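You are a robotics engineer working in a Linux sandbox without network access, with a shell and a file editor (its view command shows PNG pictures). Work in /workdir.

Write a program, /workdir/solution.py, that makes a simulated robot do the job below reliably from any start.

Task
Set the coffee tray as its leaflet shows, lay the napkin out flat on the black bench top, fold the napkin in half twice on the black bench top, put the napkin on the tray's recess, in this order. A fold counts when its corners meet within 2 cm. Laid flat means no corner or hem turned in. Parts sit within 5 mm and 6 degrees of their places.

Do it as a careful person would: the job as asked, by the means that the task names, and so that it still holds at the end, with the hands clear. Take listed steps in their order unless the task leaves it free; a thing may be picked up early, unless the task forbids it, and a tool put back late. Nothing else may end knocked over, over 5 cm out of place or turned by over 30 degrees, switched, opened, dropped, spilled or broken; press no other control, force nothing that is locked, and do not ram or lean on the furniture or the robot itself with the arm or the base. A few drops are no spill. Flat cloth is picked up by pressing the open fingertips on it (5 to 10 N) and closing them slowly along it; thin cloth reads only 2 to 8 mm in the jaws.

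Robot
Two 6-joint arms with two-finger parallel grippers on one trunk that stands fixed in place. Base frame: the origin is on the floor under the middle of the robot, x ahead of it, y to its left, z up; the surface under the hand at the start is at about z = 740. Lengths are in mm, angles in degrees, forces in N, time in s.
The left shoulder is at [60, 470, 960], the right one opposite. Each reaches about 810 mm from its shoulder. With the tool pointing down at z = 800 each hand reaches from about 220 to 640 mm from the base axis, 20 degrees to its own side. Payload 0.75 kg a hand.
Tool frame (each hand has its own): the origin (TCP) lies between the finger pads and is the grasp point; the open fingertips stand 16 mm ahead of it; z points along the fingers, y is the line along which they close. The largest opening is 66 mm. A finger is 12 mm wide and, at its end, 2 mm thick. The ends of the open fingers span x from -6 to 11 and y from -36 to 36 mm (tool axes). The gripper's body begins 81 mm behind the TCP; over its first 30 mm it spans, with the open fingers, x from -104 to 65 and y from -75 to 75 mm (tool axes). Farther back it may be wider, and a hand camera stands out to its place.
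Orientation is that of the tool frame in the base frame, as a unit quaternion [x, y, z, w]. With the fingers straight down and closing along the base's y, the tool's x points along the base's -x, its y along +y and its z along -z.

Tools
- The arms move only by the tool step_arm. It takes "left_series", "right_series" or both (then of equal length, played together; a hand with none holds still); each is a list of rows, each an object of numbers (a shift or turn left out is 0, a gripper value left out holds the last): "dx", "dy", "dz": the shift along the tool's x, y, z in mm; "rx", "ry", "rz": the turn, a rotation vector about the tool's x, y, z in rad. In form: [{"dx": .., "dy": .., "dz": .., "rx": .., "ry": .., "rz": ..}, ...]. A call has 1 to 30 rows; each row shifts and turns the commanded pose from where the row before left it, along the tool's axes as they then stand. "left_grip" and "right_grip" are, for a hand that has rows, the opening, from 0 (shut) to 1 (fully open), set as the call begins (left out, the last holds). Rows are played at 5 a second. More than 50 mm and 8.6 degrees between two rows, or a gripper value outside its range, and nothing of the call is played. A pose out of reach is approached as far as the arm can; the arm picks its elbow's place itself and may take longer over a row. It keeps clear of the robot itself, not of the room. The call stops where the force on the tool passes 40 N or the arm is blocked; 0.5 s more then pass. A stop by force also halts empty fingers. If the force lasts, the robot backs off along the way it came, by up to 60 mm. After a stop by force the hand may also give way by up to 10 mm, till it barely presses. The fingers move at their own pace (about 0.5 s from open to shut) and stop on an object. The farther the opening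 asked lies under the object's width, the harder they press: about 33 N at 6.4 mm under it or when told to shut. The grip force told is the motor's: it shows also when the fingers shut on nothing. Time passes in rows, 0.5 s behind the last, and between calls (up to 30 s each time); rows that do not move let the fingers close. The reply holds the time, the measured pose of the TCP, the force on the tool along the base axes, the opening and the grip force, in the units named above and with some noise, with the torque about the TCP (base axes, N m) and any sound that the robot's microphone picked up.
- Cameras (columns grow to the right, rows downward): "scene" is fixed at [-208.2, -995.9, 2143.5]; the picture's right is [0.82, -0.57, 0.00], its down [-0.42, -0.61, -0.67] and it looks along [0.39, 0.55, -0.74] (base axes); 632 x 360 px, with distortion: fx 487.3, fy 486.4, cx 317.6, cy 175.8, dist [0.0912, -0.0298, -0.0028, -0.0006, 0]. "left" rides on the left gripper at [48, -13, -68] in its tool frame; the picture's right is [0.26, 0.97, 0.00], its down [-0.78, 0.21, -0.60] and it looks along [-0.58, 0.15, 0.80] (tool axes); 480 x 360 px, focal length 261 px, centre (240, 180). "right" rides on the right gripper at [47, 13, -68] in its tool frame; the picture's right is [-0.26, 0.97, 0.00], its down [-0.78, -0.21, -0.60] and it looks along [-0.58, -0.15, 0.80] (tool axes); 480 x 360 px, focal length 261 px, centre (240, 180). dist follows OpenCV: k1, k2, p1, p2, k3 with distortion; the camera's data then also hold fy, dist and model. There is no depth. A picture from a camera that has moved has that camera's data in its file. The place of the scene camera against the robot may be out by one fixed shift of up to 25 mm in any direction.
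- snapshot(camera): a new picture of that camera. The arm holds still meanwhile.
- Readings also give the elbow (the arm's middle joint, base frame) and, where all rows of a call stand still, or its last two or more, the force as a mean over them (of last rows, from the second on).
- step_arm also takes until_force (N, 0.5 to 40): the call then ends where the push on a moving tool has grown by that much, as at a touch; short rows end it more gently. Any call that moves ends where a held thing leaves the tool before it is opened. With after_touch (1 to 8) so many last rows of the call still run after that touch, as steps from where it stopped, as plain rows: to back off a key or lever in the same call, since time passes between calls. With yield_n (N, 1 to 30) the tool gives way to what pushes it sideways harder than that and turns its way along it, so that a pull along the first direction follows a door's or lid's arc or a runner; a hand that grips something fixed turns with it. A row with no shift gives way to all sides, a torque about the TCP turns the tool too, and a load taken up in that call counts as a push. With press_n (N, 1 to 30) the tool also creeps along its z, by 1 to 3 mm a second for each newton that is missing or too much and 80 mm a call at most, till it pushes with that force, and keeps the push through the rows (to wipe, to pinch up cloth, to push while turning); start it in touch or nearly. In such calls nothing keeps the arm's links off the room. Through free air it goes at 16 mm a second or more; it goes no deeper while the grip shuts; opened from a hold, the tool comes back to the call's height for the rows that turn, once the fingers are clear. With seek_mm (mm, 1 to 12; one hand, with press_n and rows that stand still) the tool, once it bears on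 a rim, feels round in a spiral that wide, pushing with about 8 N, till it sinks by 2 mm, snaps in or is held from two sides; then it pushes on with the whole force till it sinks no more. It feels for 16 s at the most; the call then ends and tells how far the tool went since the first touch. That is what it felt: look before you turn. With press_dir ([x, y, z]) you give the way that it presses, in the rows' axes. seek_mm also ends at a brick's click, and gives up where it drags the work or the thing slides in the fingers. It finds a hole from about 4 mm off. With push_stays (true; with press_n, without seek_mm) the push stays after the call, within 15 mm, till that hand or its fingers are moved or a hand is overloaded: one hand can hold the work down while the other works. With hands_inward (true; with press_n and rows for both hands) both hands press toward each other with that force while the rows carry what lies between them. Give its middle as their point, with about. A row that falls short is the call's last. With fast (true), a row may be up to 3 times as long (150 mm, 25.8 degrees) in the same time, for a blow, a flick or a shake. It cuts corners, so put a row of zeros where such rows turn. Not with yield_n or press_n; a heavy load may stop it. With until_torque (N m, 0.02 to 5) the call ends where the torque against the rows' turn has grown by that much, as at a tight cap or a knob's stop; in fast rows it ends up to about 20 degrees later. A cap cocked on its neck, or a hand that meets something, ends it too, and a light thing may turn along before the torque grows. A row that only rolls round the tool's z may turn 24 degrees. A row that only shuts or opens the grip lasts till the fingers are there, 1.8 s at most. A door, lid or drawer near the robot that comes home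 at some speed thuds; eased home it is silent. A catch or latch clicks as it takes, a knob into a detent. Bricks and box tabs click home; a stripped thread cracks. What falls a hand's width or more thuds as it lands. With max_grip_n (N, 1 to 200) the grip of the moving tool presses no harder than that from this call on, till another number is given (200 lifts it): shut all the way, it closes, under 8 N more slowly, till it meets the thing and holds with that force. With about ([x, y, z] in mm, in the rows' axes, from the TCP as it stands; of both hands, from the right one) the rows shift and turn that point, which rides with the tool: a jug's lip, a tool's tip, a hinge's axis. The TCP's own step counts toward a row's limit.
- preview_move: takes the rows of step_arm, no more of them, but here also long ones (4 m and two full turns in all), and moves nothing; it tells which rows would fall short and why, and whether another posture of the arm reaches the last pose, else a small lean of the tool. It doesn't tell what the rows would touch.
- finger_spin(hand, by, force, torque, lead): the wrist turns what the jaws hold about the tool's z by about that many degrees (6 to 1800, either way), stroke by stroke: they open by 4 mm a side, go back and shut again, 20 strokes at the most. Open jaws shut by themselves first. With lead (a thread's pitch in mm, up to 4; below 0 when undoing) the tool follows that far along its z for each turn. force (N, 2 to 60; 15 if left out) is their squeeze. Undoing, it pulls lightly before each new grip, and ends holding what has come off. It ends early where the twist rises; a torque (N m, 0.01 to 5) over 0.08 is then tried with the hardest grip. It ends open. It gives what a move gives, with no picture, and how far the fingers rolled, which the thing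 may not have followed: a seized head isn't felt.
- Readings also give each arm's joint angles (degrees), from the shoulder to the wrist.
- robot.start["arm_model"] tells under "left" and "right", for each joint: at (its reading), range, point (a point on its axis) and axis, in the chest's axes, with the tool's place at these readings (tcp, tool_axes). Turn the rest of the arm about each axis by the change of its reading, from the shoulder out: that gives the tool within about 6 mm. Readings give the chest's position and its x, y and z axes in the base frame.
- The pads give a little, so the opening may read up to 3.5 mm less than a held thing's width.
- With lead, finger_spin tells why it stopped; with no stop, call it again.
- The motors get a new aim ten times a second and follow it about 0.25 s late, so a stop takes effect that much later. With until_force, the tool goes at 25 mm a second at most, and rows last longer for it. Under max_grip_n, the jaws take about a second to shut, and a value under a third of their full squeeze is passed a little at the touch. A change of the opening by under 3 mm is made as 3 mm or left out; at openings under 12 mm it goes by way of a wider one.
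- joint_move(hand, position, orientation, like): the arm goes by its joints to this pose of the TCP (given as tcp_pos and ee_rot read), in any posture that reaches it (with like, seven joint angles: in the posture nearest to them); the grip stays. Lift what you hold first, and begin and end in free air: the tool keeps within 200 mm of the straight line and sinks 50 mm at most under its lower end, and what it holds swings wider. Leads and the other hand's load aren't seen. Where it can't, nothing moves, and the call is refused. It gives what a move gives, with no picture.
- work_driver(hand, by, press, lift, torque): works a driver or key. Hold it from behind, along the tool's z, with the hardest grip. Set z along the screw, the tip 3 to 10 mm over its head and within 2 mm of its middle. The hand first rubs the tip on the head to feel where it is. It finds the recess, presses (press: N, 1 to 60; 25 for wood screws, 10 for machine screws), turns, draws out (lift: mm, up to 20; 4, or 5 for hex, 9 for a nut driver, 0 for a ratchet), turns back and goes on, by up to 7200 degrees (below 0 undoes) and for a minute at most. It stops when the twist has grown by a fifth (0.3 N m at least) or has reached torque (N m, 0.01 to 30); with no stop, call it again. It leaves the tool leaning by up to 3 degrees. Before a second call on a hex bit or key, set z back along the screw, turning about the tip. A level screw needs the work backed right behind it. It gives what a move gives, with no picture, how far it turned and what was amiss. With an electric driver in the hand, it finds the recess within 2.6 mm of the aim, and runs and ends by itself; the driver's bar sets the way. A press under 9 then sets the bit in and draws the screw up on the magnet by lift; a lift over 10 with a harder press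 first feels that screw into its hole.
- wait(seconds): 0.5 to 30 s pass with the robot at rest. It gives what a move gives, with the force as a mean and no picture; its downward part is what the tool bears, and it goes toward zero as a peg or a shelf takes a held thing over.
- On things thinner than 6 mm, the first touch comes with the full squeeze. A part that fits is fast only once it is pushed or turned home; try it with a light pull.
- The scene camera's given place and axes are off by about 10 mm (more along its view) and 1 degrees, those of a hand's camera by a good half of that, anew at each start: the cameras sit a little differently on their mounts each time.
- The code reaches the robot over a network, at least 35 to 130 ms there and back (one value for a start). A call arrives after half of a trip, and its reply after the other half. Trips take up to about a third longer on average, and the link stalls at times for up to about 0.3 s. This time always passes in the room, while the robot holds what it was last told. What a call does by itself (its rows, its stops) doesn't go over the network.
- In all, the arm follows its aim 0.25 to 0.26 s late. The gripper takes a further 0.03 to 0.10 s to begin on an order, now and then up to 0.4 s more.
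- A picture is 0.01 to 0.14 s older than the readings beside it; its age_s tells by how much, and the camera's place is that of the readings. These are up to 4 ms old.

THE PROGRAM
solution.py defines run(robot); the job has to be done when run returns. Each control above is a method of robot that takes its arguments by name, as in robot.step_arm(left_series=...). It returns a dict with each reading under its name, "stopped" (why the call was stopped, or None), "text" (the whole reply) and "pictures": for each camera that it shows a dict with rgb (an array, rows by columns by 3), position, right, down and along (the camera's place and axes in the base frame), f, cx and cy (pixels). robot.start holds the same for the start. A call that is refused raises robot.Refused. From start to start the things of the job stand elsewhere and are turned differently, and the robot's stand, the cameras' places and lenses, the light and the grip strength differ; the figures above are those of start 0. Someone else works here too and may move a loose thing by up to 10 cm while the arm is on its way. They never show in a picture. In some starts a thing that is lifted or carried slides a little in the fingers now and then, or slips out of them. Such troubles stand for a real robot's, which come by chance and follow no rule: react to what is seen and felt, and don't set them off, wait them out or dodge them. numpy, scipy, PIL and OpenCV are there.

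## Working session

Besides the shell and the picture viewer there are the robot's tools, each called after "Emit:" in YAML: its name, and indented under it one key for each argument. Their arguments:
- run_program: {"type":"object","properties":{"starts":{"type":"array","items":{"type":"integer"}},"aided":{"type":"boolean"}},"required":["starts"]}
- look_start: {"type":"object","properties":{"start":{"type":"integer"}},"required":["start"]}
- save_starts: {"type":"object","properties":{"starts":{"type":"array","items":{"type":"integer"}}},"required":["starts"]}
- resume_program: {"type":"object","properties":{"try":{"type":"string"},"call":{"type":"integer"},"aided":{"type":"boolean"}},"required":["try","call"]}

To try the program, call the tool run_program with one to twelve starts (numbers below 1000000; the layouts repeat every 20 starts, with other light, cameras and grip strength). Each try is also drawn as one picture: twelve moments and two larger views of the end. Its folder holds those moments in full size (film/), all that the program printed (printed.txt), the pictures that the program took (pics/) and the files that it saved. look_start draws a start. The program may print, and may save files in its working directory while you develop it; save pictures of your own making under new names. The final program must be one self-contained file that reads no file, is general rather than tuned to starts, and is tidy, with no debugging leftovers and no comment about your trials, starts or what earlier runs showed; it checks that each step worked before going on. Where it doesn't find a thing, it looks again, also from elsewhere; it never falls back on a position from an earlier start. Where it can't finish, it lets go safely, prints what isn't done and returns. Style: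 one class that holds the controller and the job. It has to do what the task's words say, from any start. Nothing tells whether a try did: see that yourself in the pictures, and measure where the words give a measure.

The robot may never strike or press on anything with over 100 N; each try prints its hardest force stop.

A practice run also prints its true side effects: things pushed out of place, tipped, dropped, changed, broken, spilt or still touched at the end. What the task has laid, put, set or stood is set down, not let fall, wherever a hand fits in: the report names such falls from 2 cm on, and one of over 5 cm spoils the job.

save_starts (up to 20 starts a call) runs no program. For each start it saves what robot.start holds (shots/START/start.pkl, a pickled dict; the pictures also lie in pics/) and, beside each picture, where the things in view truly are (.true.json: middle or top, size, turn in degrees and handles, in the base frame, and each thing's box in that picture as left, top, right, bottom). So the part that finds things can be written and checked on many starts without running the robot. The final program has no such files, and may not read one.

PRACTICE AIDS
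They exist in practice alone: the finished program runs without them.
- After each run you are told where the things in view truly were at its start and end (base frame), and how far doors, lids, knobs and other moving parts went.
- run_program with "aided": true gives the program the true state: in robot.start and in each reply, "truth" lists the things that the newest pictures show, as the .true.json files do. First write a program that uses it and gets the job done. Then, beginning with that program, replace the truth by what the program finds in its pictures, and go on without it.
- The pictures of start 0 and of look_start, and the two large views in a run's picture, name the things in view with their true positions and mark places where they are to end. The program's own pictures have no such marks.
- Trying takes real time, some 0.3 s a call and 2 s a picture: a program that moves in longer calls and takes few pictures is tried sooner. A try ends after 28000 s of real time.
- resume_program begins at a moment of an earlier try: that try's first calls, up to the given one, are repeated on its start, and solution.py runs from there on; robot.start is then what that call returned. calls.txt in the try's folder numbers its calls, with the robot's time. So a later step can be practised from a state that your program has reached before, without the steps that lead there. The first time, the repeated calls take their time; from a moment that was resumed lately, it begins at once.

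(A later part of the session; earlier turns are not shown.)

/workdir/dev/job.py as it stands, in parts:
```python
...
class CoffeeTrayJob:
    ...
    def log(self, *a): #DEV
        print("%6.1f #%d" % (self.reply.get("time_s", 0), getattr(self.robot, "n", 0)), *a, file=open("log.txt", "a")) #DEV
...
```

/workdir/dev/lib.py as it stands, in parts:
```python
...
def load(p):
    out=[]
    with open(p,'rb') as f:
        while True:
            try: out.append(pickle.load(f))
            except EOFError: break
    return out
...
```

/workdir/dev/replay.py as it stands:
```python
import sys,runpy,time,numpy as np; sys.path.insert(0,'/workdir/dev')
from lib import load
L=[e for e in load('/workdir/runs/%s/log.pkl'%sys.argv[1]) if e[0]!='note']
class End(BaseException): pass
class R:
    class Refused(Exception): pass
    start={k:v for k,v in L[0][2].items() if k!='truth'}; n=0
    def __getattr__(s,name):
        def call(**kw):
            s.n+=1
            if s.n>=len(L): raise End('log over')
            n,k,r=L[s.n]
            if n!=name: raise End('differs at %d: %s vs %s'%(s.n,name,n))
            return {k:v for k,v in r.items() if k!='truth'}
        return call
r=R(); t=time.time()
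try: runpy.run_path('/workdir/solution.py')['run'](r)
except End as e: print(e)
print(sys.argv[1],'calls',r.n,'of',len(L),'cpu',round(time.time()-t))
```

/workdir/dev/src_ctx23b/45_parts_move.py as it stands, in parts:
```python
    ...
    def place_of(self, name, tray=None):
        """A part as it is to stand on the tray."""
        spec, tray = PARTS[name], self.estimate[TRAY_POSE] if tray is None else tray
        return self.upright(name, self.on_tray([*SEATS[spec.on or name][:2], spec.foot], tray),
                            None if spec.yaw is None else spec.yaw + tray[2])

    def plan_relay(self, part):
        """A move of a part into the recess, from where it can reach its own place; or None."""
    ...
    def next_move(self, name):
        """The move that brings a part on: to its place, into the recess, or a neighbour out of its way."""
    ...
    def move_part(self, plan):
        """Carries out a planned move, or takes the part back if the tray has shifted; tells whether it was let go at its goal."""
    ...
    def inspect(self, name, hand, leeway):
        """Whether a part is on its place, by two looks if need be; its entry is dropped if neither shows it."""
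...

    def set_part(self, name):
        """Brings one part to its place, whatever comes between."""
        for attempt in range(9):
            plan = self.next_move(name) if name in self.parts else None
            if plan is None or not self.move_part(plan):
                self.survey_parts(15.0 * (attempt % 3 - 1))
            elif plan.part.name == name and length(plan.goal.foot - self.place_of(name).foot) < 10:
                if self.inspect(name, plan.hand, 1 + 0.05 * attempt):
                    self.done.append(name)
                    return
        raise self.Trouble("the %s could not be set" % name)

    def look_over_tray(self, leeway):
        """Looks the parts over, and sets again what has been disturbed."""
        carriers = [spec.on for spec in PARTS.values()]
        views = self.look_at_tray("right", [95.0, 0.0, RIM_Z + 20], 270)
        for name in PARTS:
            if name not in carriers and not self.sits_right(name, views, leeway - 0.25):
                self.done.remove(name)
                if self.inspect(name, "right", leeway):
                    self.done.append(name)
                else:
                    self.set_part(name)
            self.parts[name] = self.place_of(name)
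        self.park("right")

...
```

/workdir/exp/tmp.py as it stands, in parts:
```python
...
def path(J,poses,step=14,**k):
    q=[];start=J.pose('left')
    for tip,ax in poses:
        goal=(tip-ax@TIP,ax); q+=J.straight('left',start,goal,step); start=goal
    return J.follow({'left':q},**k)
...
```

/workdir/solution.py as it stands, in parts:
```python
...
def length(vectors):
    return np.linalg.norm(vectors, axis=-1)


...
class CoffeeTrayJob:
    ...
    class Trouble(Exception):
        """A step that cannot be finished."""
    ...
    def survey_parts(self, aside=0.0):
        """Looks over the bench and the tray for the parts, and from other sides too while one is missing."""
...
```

```bash
cd /workdir; sed -n '1,/def sits_right/p' src/45_parts_move.py | grep -v "#DEV" | cut -c1-185
```

```text
    # ---------------------------------------------------------------- planning the parts' moves

    @staticmethod
    def grip_pose(name, foot, heading, tilt):
        """Tool pose that holds a part."""
        _, height, depth = PARTS[name].grip
        axes = tool_axes(heading, tilt)
        height += 5 * abs(axes[2, 0]) + depth * abs(axes[2, 2])
        return foot + height * UP - axes @ (TIP - depth * UP), axes

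    @staticmethod
    def open_gap(name, play=14.0):
        return min(OPENING, PARTS[name].grip[0] + play)

    def hold_costs(self, hand, part, gap, turned=0.0):
        """How awkward it is to hold a part at each heading (plus `turned`) and tilt; infinite where it cannot be."""
        spec, costs = PARTS[part.name], np.full((len(HEADINGS), len(TILTS)), np.inf)
        if length((part.foot - self.shoulder(hand))[:2]) > 780:
            return costs
        for (i, heading), (k, tilt) in itertools.product(enumerate(HEADINGS + turned), enumerate(TILTS)):
            position, axes = self.grip_pose(part.name, part.foot, heading, tilt)
            if spec.lug and part.yaw is not None and abs(wrap(heading - part.yaw, 180)) > 42:
                continue
            if self.reaches(hand, position, axes, 4) and self.reaches(hand, position + 70 * UP, axes, 3):
                room = self.clearance(position, axes, gap, (part.name, spec.on), part.foot[2] > BENCH_Z + 3)
                q = self.joints_for(hand, position, axes)
                if room > 3:
                    costs[i, k] = (0.25 * abs(tilt) + 0.4 * max(0, tilt - 20) + 0.03 * abs(q[5]) + 0.05 * abs(q[3])
                                   + 0.5 * max(0, 45 - q[2]) + 60 / room)
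        return costs

    def route(self, hand, part, goal, heading, turned, tilt):
        """Tool poses that take a part upright to over its goal, as low over the bench as can be; or None."""
        hull = self.part_hull(part) - part.foot
        hull, shift = np.vstack([hull, hull * [0.5, 0.5, 1]]), goal.foot - part.foot
        hull[hull[:, 2] < 1, 2] = -SLIDE
        shares = np.linspace(0, 1, int(max(length(shift) / 14, abs(turned) / 6)) + 2)
        steps = np.abs(np.arange(len(shares)) - np.arange(len(shares))[:, None])
        best, lowest = None, np.inf
        for bow in (0, 25, -25, 50, -50, 80, -80):
            feet = part.foot + np.outer(shares, shift) + np.outer(np.sin(np.pi * shares), bow * unit(np.cross(shift, UP)))
            feet[:, 2] = np.r_[part.foot[2] + 9, np.full(len(shares) - 2, BENCH_Z + 13), goal.foot[2] + 22]
            for foot, share in zip(feet, shares):
                room = 0.0
                while room < 7.9 and foot[2] < BENCH_Z + 130 and feet[:, 2].mean() + 0.06 * abs(bow) < lowest:
                    pose = self.grip_pose(part.name, foot, heading + share * turned, tilt)
                    room = min(self.clearance(*pose, PARTS[part.name].grip[0], (part.name,)),
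                               self.room_around(foot + hull @ turn("z", share * turned).T, (part.name,)))
                    foot[2] += max(8 - room, 3) * (room < 7.9)
                if room < 7.9:
                    break
            else:
                feet[:, 2] = (feet[:, 2] - 14 * np.maximum(steps - 1, 0)).max(1)
                poses = [self.grip_pose(part.name, foot, heading + share * turned, tilt) for foot, share in zip(feet, shares)]
                smooth = np.abs(np.diff([self.joints_for(hand, *pose) for pose in poses], axis=0)).max() < 30
                height = feet[:, 2].mean() + 0.06 * abs(bow)
                if height < lowest and smooth and all(self.reaches(hand, *pose, 2) for pose in poses):
                    best, lowest = poses, height
                elif not smooth:
                    break
        return best

    def plan_move(self, part, goal):
        """The best hand, hold and route to move a part to a goal, or None; the goal's yaw may be open."""
        spec, pitch, options = PARTS[part.name], HEADINGS[1] - HEADINGS[0], []
        fixed = goal.yaw is not None and part.yaw is not None
        wanted, period = (wrap(goal.yaw - part.yaw, spec.period), spec.period) if fixed else (0.0, pitch)
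        for hand in SIDE:
            taking = self.hold_costs(hand, part, self.open_gap(part.name))
            if np.isfinite(taking).any():
                leaving = self.hold_costs(hand, goal, self.open_gap(part.name, 10), wanted)
                for turned in wanted + period * np.arange(-(270 // period) - 1, 270 // period + 2):
                    costs = taking + np.roll(leaving, -round((turned - wanted) / pitch), 0) + 0.02 * abs(turned)
                    options += [(costs[i, k], hand, HEADINGS[i], turned, TILTS[k]) for i, k in np.argwhere(np.isfinite(costs))]
        for cost, hand, heading, turned, tilt in sorted(options)[:40]:
            poses = self.route(hand, part, goal, heading, turned, tilt)
            if poses:
                return Record(part=part, goal=goal, hand=hand, heading=heading, turned=turned, tilt=tilt, poses=poses, cost=cost)
        return None

    def place_of(self, name, tray=None):
        """A part as it is to stand on the tray."""
        spec, tray = PARTS[name], self.estimate[TRAY_POSE] if tray is None else tray
        return self.upright(name, self.on_tray([*SEATS[spec.on or name][:2], spec.foot], tray),
                            None if spec.yaw is None else spec.yaw + tray[2])

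    def plan_relay(self, part):
        """A move of a part into the recess, from where it can reach its own place; or None."""
        place = self.place_of(part.name)
        for u, v in ((-100, 0), (-100, -55), (-100, 55), (-30, -50), (-30, 50)):
            foot = self.on_tray([u, v, RECESS_Z])
            if all(length(other.foot - foot) > 70 for other in self.parts.values()):
                for yaw in (place.yaw, None) if PARTS[part.name].lug else (None,):
                    plan = self.plan_move(part, self.upright(part.name, foot, yaw))
                    if plan:
                        plan.goal.yaw = None if part.yaw is None else part.yaw + plan.turned
                        onward = self.plan_move(plan.goal, place)
                        if onward:
                            plan.cost = max(plan.cost, onward.cost) + 15
                            return plan
        return None

    def next_move(self, name):
        """The move that brings a part on: to its place, into the recess, or a neighbour out of its way."""
        part, place = self.parts[name], self.place_of(name)
        plans = [self.plan_move(part, place)]
        if plans[0] is None or plans[0].cost > 45:
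            plans.append(self.plan_relay(part))
        if any(plans):
            return min(filter(None, plans), key=lambda plan: plan.cost)
        loose = [other for other in self.parts.values() if other is not part and other.name not in self.done]
        loose = [other for other in loose if length(other.foot - part.foot) < 160]
        known, blocks = self.parts, {}
        for other in loose:
            self.parts = {key: value for key, value in known.items() if value is not other}
            blocks[other.name] = any(np.isfinite(self.hold_costs(hand, part, self.open_gap(name))).any() for hand in SIDE)
        self.parts = known
        loose.sort(key=lambda other: (not blocks[other.name], length(other.foot - part.foot)))
        return next(filter(None, map(self.plan_relay, loose)), None)

    # ---------------------------------------------------------------- moving the parts

    def holds_part(self, hand, name):
        return abs(self.gap[hand] + 1 - PARTS[name].grip[0]) < 4.5

    def pick(self, plan):
        """Looks at a part once more from just over it, and grips it; tells how it sits in the tool, or None."""
        hand, part, spec = plan.hand, plan.part, PARTS[plan.part.name]
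        position, axes = self.grip_pose(part.name, part.foot, plan.heading, plan.tilt)
        above, gap = (spec.height - spec.grip[1] + 20) * UP, self.open_gap(part.name)
        self.use(hand)
        self.swing_to(hand, position + above + 35 * UP, axes, gap=OPENING)
        self.line_to(hand, position + above, axes, rest=3)
        seen = self.measure(part, [self.snap(hand)], 7.0)
        if seen is None or (spec.lug and None not in (seen.yaw, part.yaw) and abs(wrap(seen.yaw - part.yaw)) > 25):
            self.line_to(hand, position + above + 40 * UP, axes)
            return None
        if seen.yaw is None or (part.yaw is not None and abs(wrap(seen.yaw - part.yaw, spec.period)) > 12):
            seen.yaw = part.yaw
        self.parts[part.name] = seen
        position, axes = self.grip_pose(part.name, seen.foot, plan.heading, plan.tilt)
        self.line_to(hand, position + above - 12 * UP, axes, gap=gap, rest=3)
        self.settle(hand, position + above - 12 * UP, axes, TIP, within=(1.5, 4, 1.5), tries=3)
        if self.line_to(hand, position + UP, axes, step=6, rest=3):
            self.settle(hand, position, axes, TIP, within=(1.5, 1.2, 1.5), tries=3)
            self.set_gap(hand, 0, max_grip_n=GRIP)
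            self.set_gap(hand, 0)
            if self.holds_part(hand, part.name):
                position, axes = self.pose(hand)
                return Record(name=part.name, foot=(seen.foot - position) @ axes * [1, 0, 1],
                              axes=axes.T @ turn("z", seen.yaw or 0.0), turned=seen.yaw is not None)
        self.release(hand, gap)
        return None

    def release(self, hand, gap):
        """Opens the fingers and lifts them straight off."""
        self.set_gap(hand, gap)
        position, axes = self.pose(hand)
        self.line_to(hand, position + 60 * UP, axes, step=15, rest=3)

    def held_part(self, hold, view):
        """The part in the fingers as a picture shows it; the hold is corrected if it has slid."""
        position, axes = view.tool
        now = axes @ hold.axes
        guess = Record(name=hold.name, foot=position + axes @ hold.foot, lean=np.degrees([-now[1, 2], now[0, 2]]),
                       yaw=bearing(now[:, 0]) if hold.turned else None)
        doubt = [3, 0.5, 1, 0.1, 0.1] if PARTS[hold.name].bulge else [3, 0.5, 3, 0.7, 4]
        part = self.fit_rim(guess, [view], doubt, 4.0, bearing(axes[:, 1]) - 90)
        slid = max(length(part.foot - guess.foot) / 3.2, length(part.lean - guess.lean) / 5.5)
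        if part.share < 0.55 or slid < 1 + 0.1 * PARTS[hold.name].skirt:
            return guess
        hold.foot = (part.foot - position) @ axes
        hold.axes = axes.T @ spin([*part.lean, 0.0]) @ turn("z", bearing(now[:, 0]))
        return part

    def set_down(self, hand, hold, goal):
        """Lowers a held part onto its goal, and feels for the seat if it stays on the edge."""
        yaw = bearing(self.pose(hand)[1] @ hold.axes[:, 0])
        if goal.yaw is not None and hold.turned:
            yaw += wrap(goal.yaw - yaw, PARTS[hold.name].period)
        axes = turn("z", yaw) @ hold.axes.T
        position = goal.foot - axes @ hold.foot

        def left():
            now, now_axes = self.pose(hand)
            return now + now_axes @ hold.foot - goal.foot

        self.line_to(hand, position + 12 * UP, axes, step=8, rest=3)
        self.settle(hand, position + 11 * UP, axes, hold.foot, within=(0.8, 2.5, 1.2))
        self.line_to(hand, position - 1.5 * UP, axes, step=2.5, rest=4)
        if left()[2] > 3:
            self.settle(hand, position - UP, axes, hold.foot, within=(1.0, 3.5, 3), tries=2)
        if left()[2] > 3.5:
            self.note(self.robot.step_arm(**{hand + "_series": [{}] * 3}, press_n=6, seek_mm=4, press_dir=(-axes[2]).tolist()))
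            self.command[hand] = self.reading[hand]
            self.adrift.add(hand)

    def move_part(self, plan):
        """Carries out a planned move, or takes the part back if the tray has shifted; tells whether it was let go at its goal."""
        hand, name, goal = plan.hand, plan.part.name, plan.goal
        hold = self.pick(plan)
        if hold is None:
            return False
        del self.parts[name]
        path = self.straight(hand, self.pose(hand), plan.poses[0], 12) + [self.joints_for(hand, *pose) for pose in plan.poses[1:]]
        self.follow({hand: path}, rest=3)
        if not self.holds_part(hand, name):
            self.release(hand, self.gap[hand])
            return False
        view, tray = self.snap(hand), self.estimate[TRAY_POSE]
        self.parts[name] = self.held_part(hold, view)
        stayed = self.tray_stayed(view, 0.5)
        if stayed:
            goal.foot = self.on_tray(self.to_tray(goal.foot, tray))
        else:
            self.follow({hand: [self.joints_for(hand, position + 8 * UP, axes) for position, axes in plan.poses[::-1]]}, rest=3)
            goal = self.upright(name, plan.part.foot)
        self.set_down(hand, hold, goal)
        held = self.holds_part(hand, name)
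        self.release(hand, self.open_gap(name, 10))
        self.parts[name] = goal
        if not stayed:
            self.seek_tray()
        return held and stayed

    def sits_right(self, name, views, leeway=1.0):
```

```bash
cd /workdir; python3 - <<'E'
def sub(f,a,b):
    s=open(f).read(); assert s.count(a)==1,(f,a,s.count(a)); open(f,'w').write(s.replace(a,b))
import re
F='src/45_parts_move.py'
s=open(F).read()
a=s.index('    def set_part(self, name):'); b=s.index('    def look_over_tray')
s=s[:a]+'''    def set_part(self, name):
        """Brings one part to its place; one that twice sits askew there is stood up in the recess and gripped anew."""
        askew = 0
        for attempt in range(12):
            plan = name in self.parts and (askew > 1 and self.plan_relay(self.parts[name]) or self.next_move(name))
            if not (plan and self.move_part(plan)):
                self.survey_parts(15.0 * (attempt % 3 - 1))
            elif plan.part.name != name or length(plan.goal.foot - self.place_of(name).foot) >= 10:
                askew = 0
            elif self.inspect(name, plan.hand, 1 + 0.05 * attempt):
                self.done.append(name)
                return
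            else:
                askew += 1
        raise self.Trouble("the %s could not be set" % name)

'''+s[b:]
open(F,'w').write(s)
sub('dev/replay.py',"            return {k:v","            if repr(kw)!=repr(k) and not hasattr(R,'told'): R.told=1; print(sys.argv[1],'first other arguments at',s.n)\n            return {k:v")
E
python3 dev/build.py final; python3 -m py_compile solution.py && cp solution.py dev/final_delivered.py
cat > /tmp/t.py <<'E'
import runpy,pickle,sys,numpy as np; sys.path.insert(0,'/workdir/dev')
from lib import load
G=runpy.run_path('/workdir/solution.py'); L=load('/workdir/runs/117_start64/log.pkl')
J=G['CoffeeTrayJob'](type('R',(),{'start':L[0][2]})); J.__dict__.update(pickle.load(open('/workdir/runs/117_start64/ck_glass.pkl','rb'))[0]); J.done.remove('glass')
n=[0]
def move(p): print('move',p.hand,p.goal.foot.round()); J.parts[p.part.name]=p.goal; return True
def insp(*a): n[0]+=1; return n[0]>2
J.move_part=move; J.inspect=insp; J.set_part('glass'); print('done',J.done)
E
(timeout 70 python3 dev/replay.py 117_start64 & timeout 70 python3 dev/replay.py 117_start71 & timeout 70 python3 /tmp/t.py & wait); grep -n "TIME_LIMIT =\|lateness() <" solution.py; grep -c -E "DEV|truth|open\(|self\.log" solution.py; tail -4 solution.py
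```

```text
move left [593.   3. 748.]
move left [593.   3. 748.]
move left [361. -71. 748.]
move left [593.   3. 748.]
done ['glass']
117_start64 first other arguments at 446
differs at 458: step_arm vs snapshot
117_start64 calls 458 of 473 cpu 42
117_start71 first other arguments at 429
differs at 442: step_arm vs snapshot
117_start71 calls 442 of 469 cpu 57
81:TIME_LIMIT = 10000.0  # s, after which the napkin is not begun anew
1939:        while self.lateness() < 1:
1968:        while self.lateness() < 1:
0


def run(robot):
    CoffeeTrayJob(robot).work()
```

View /workdir/runs/118_start77/film.png

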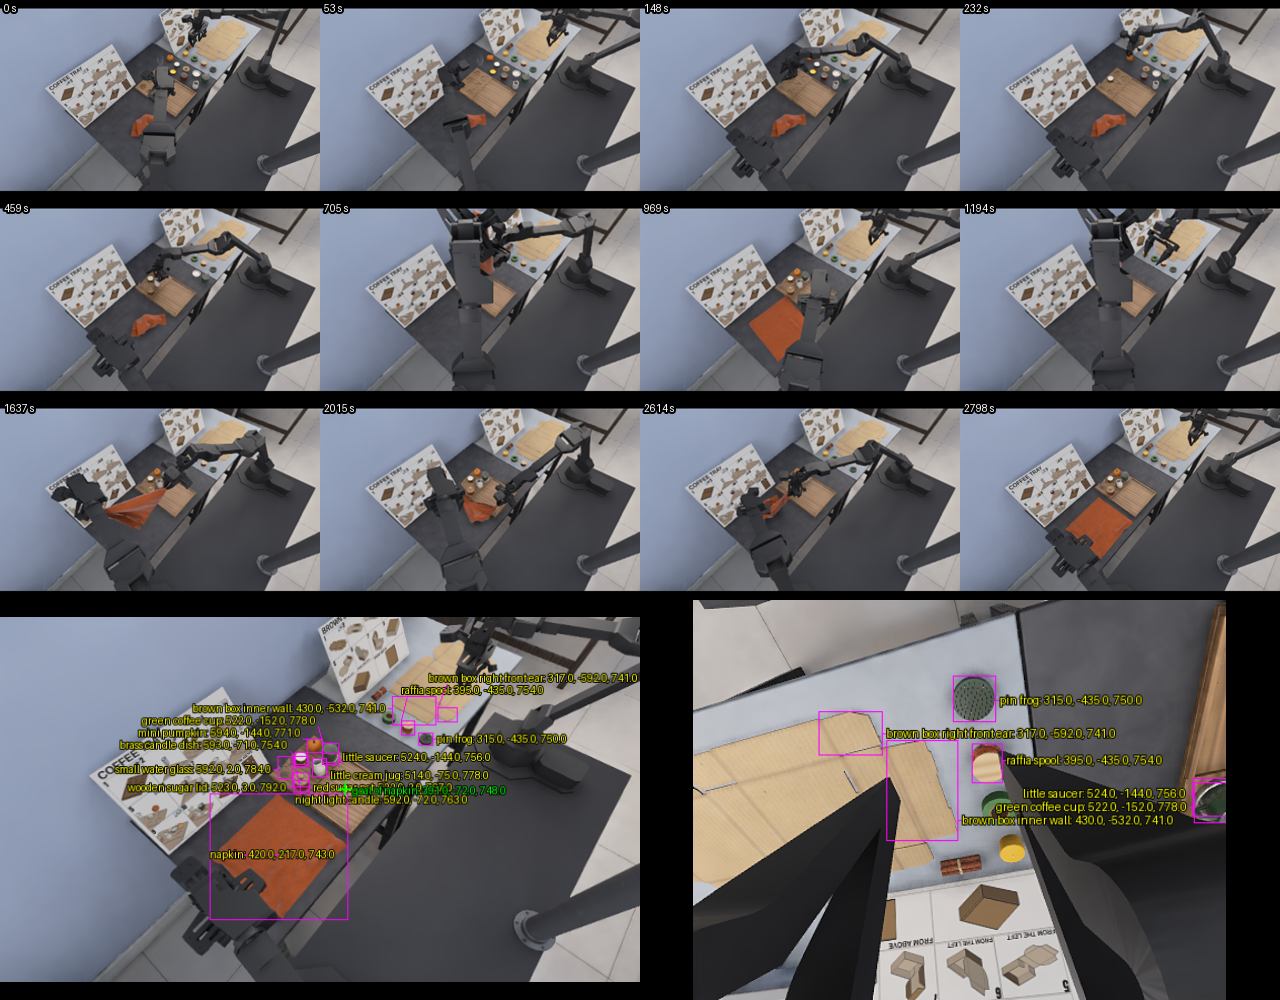

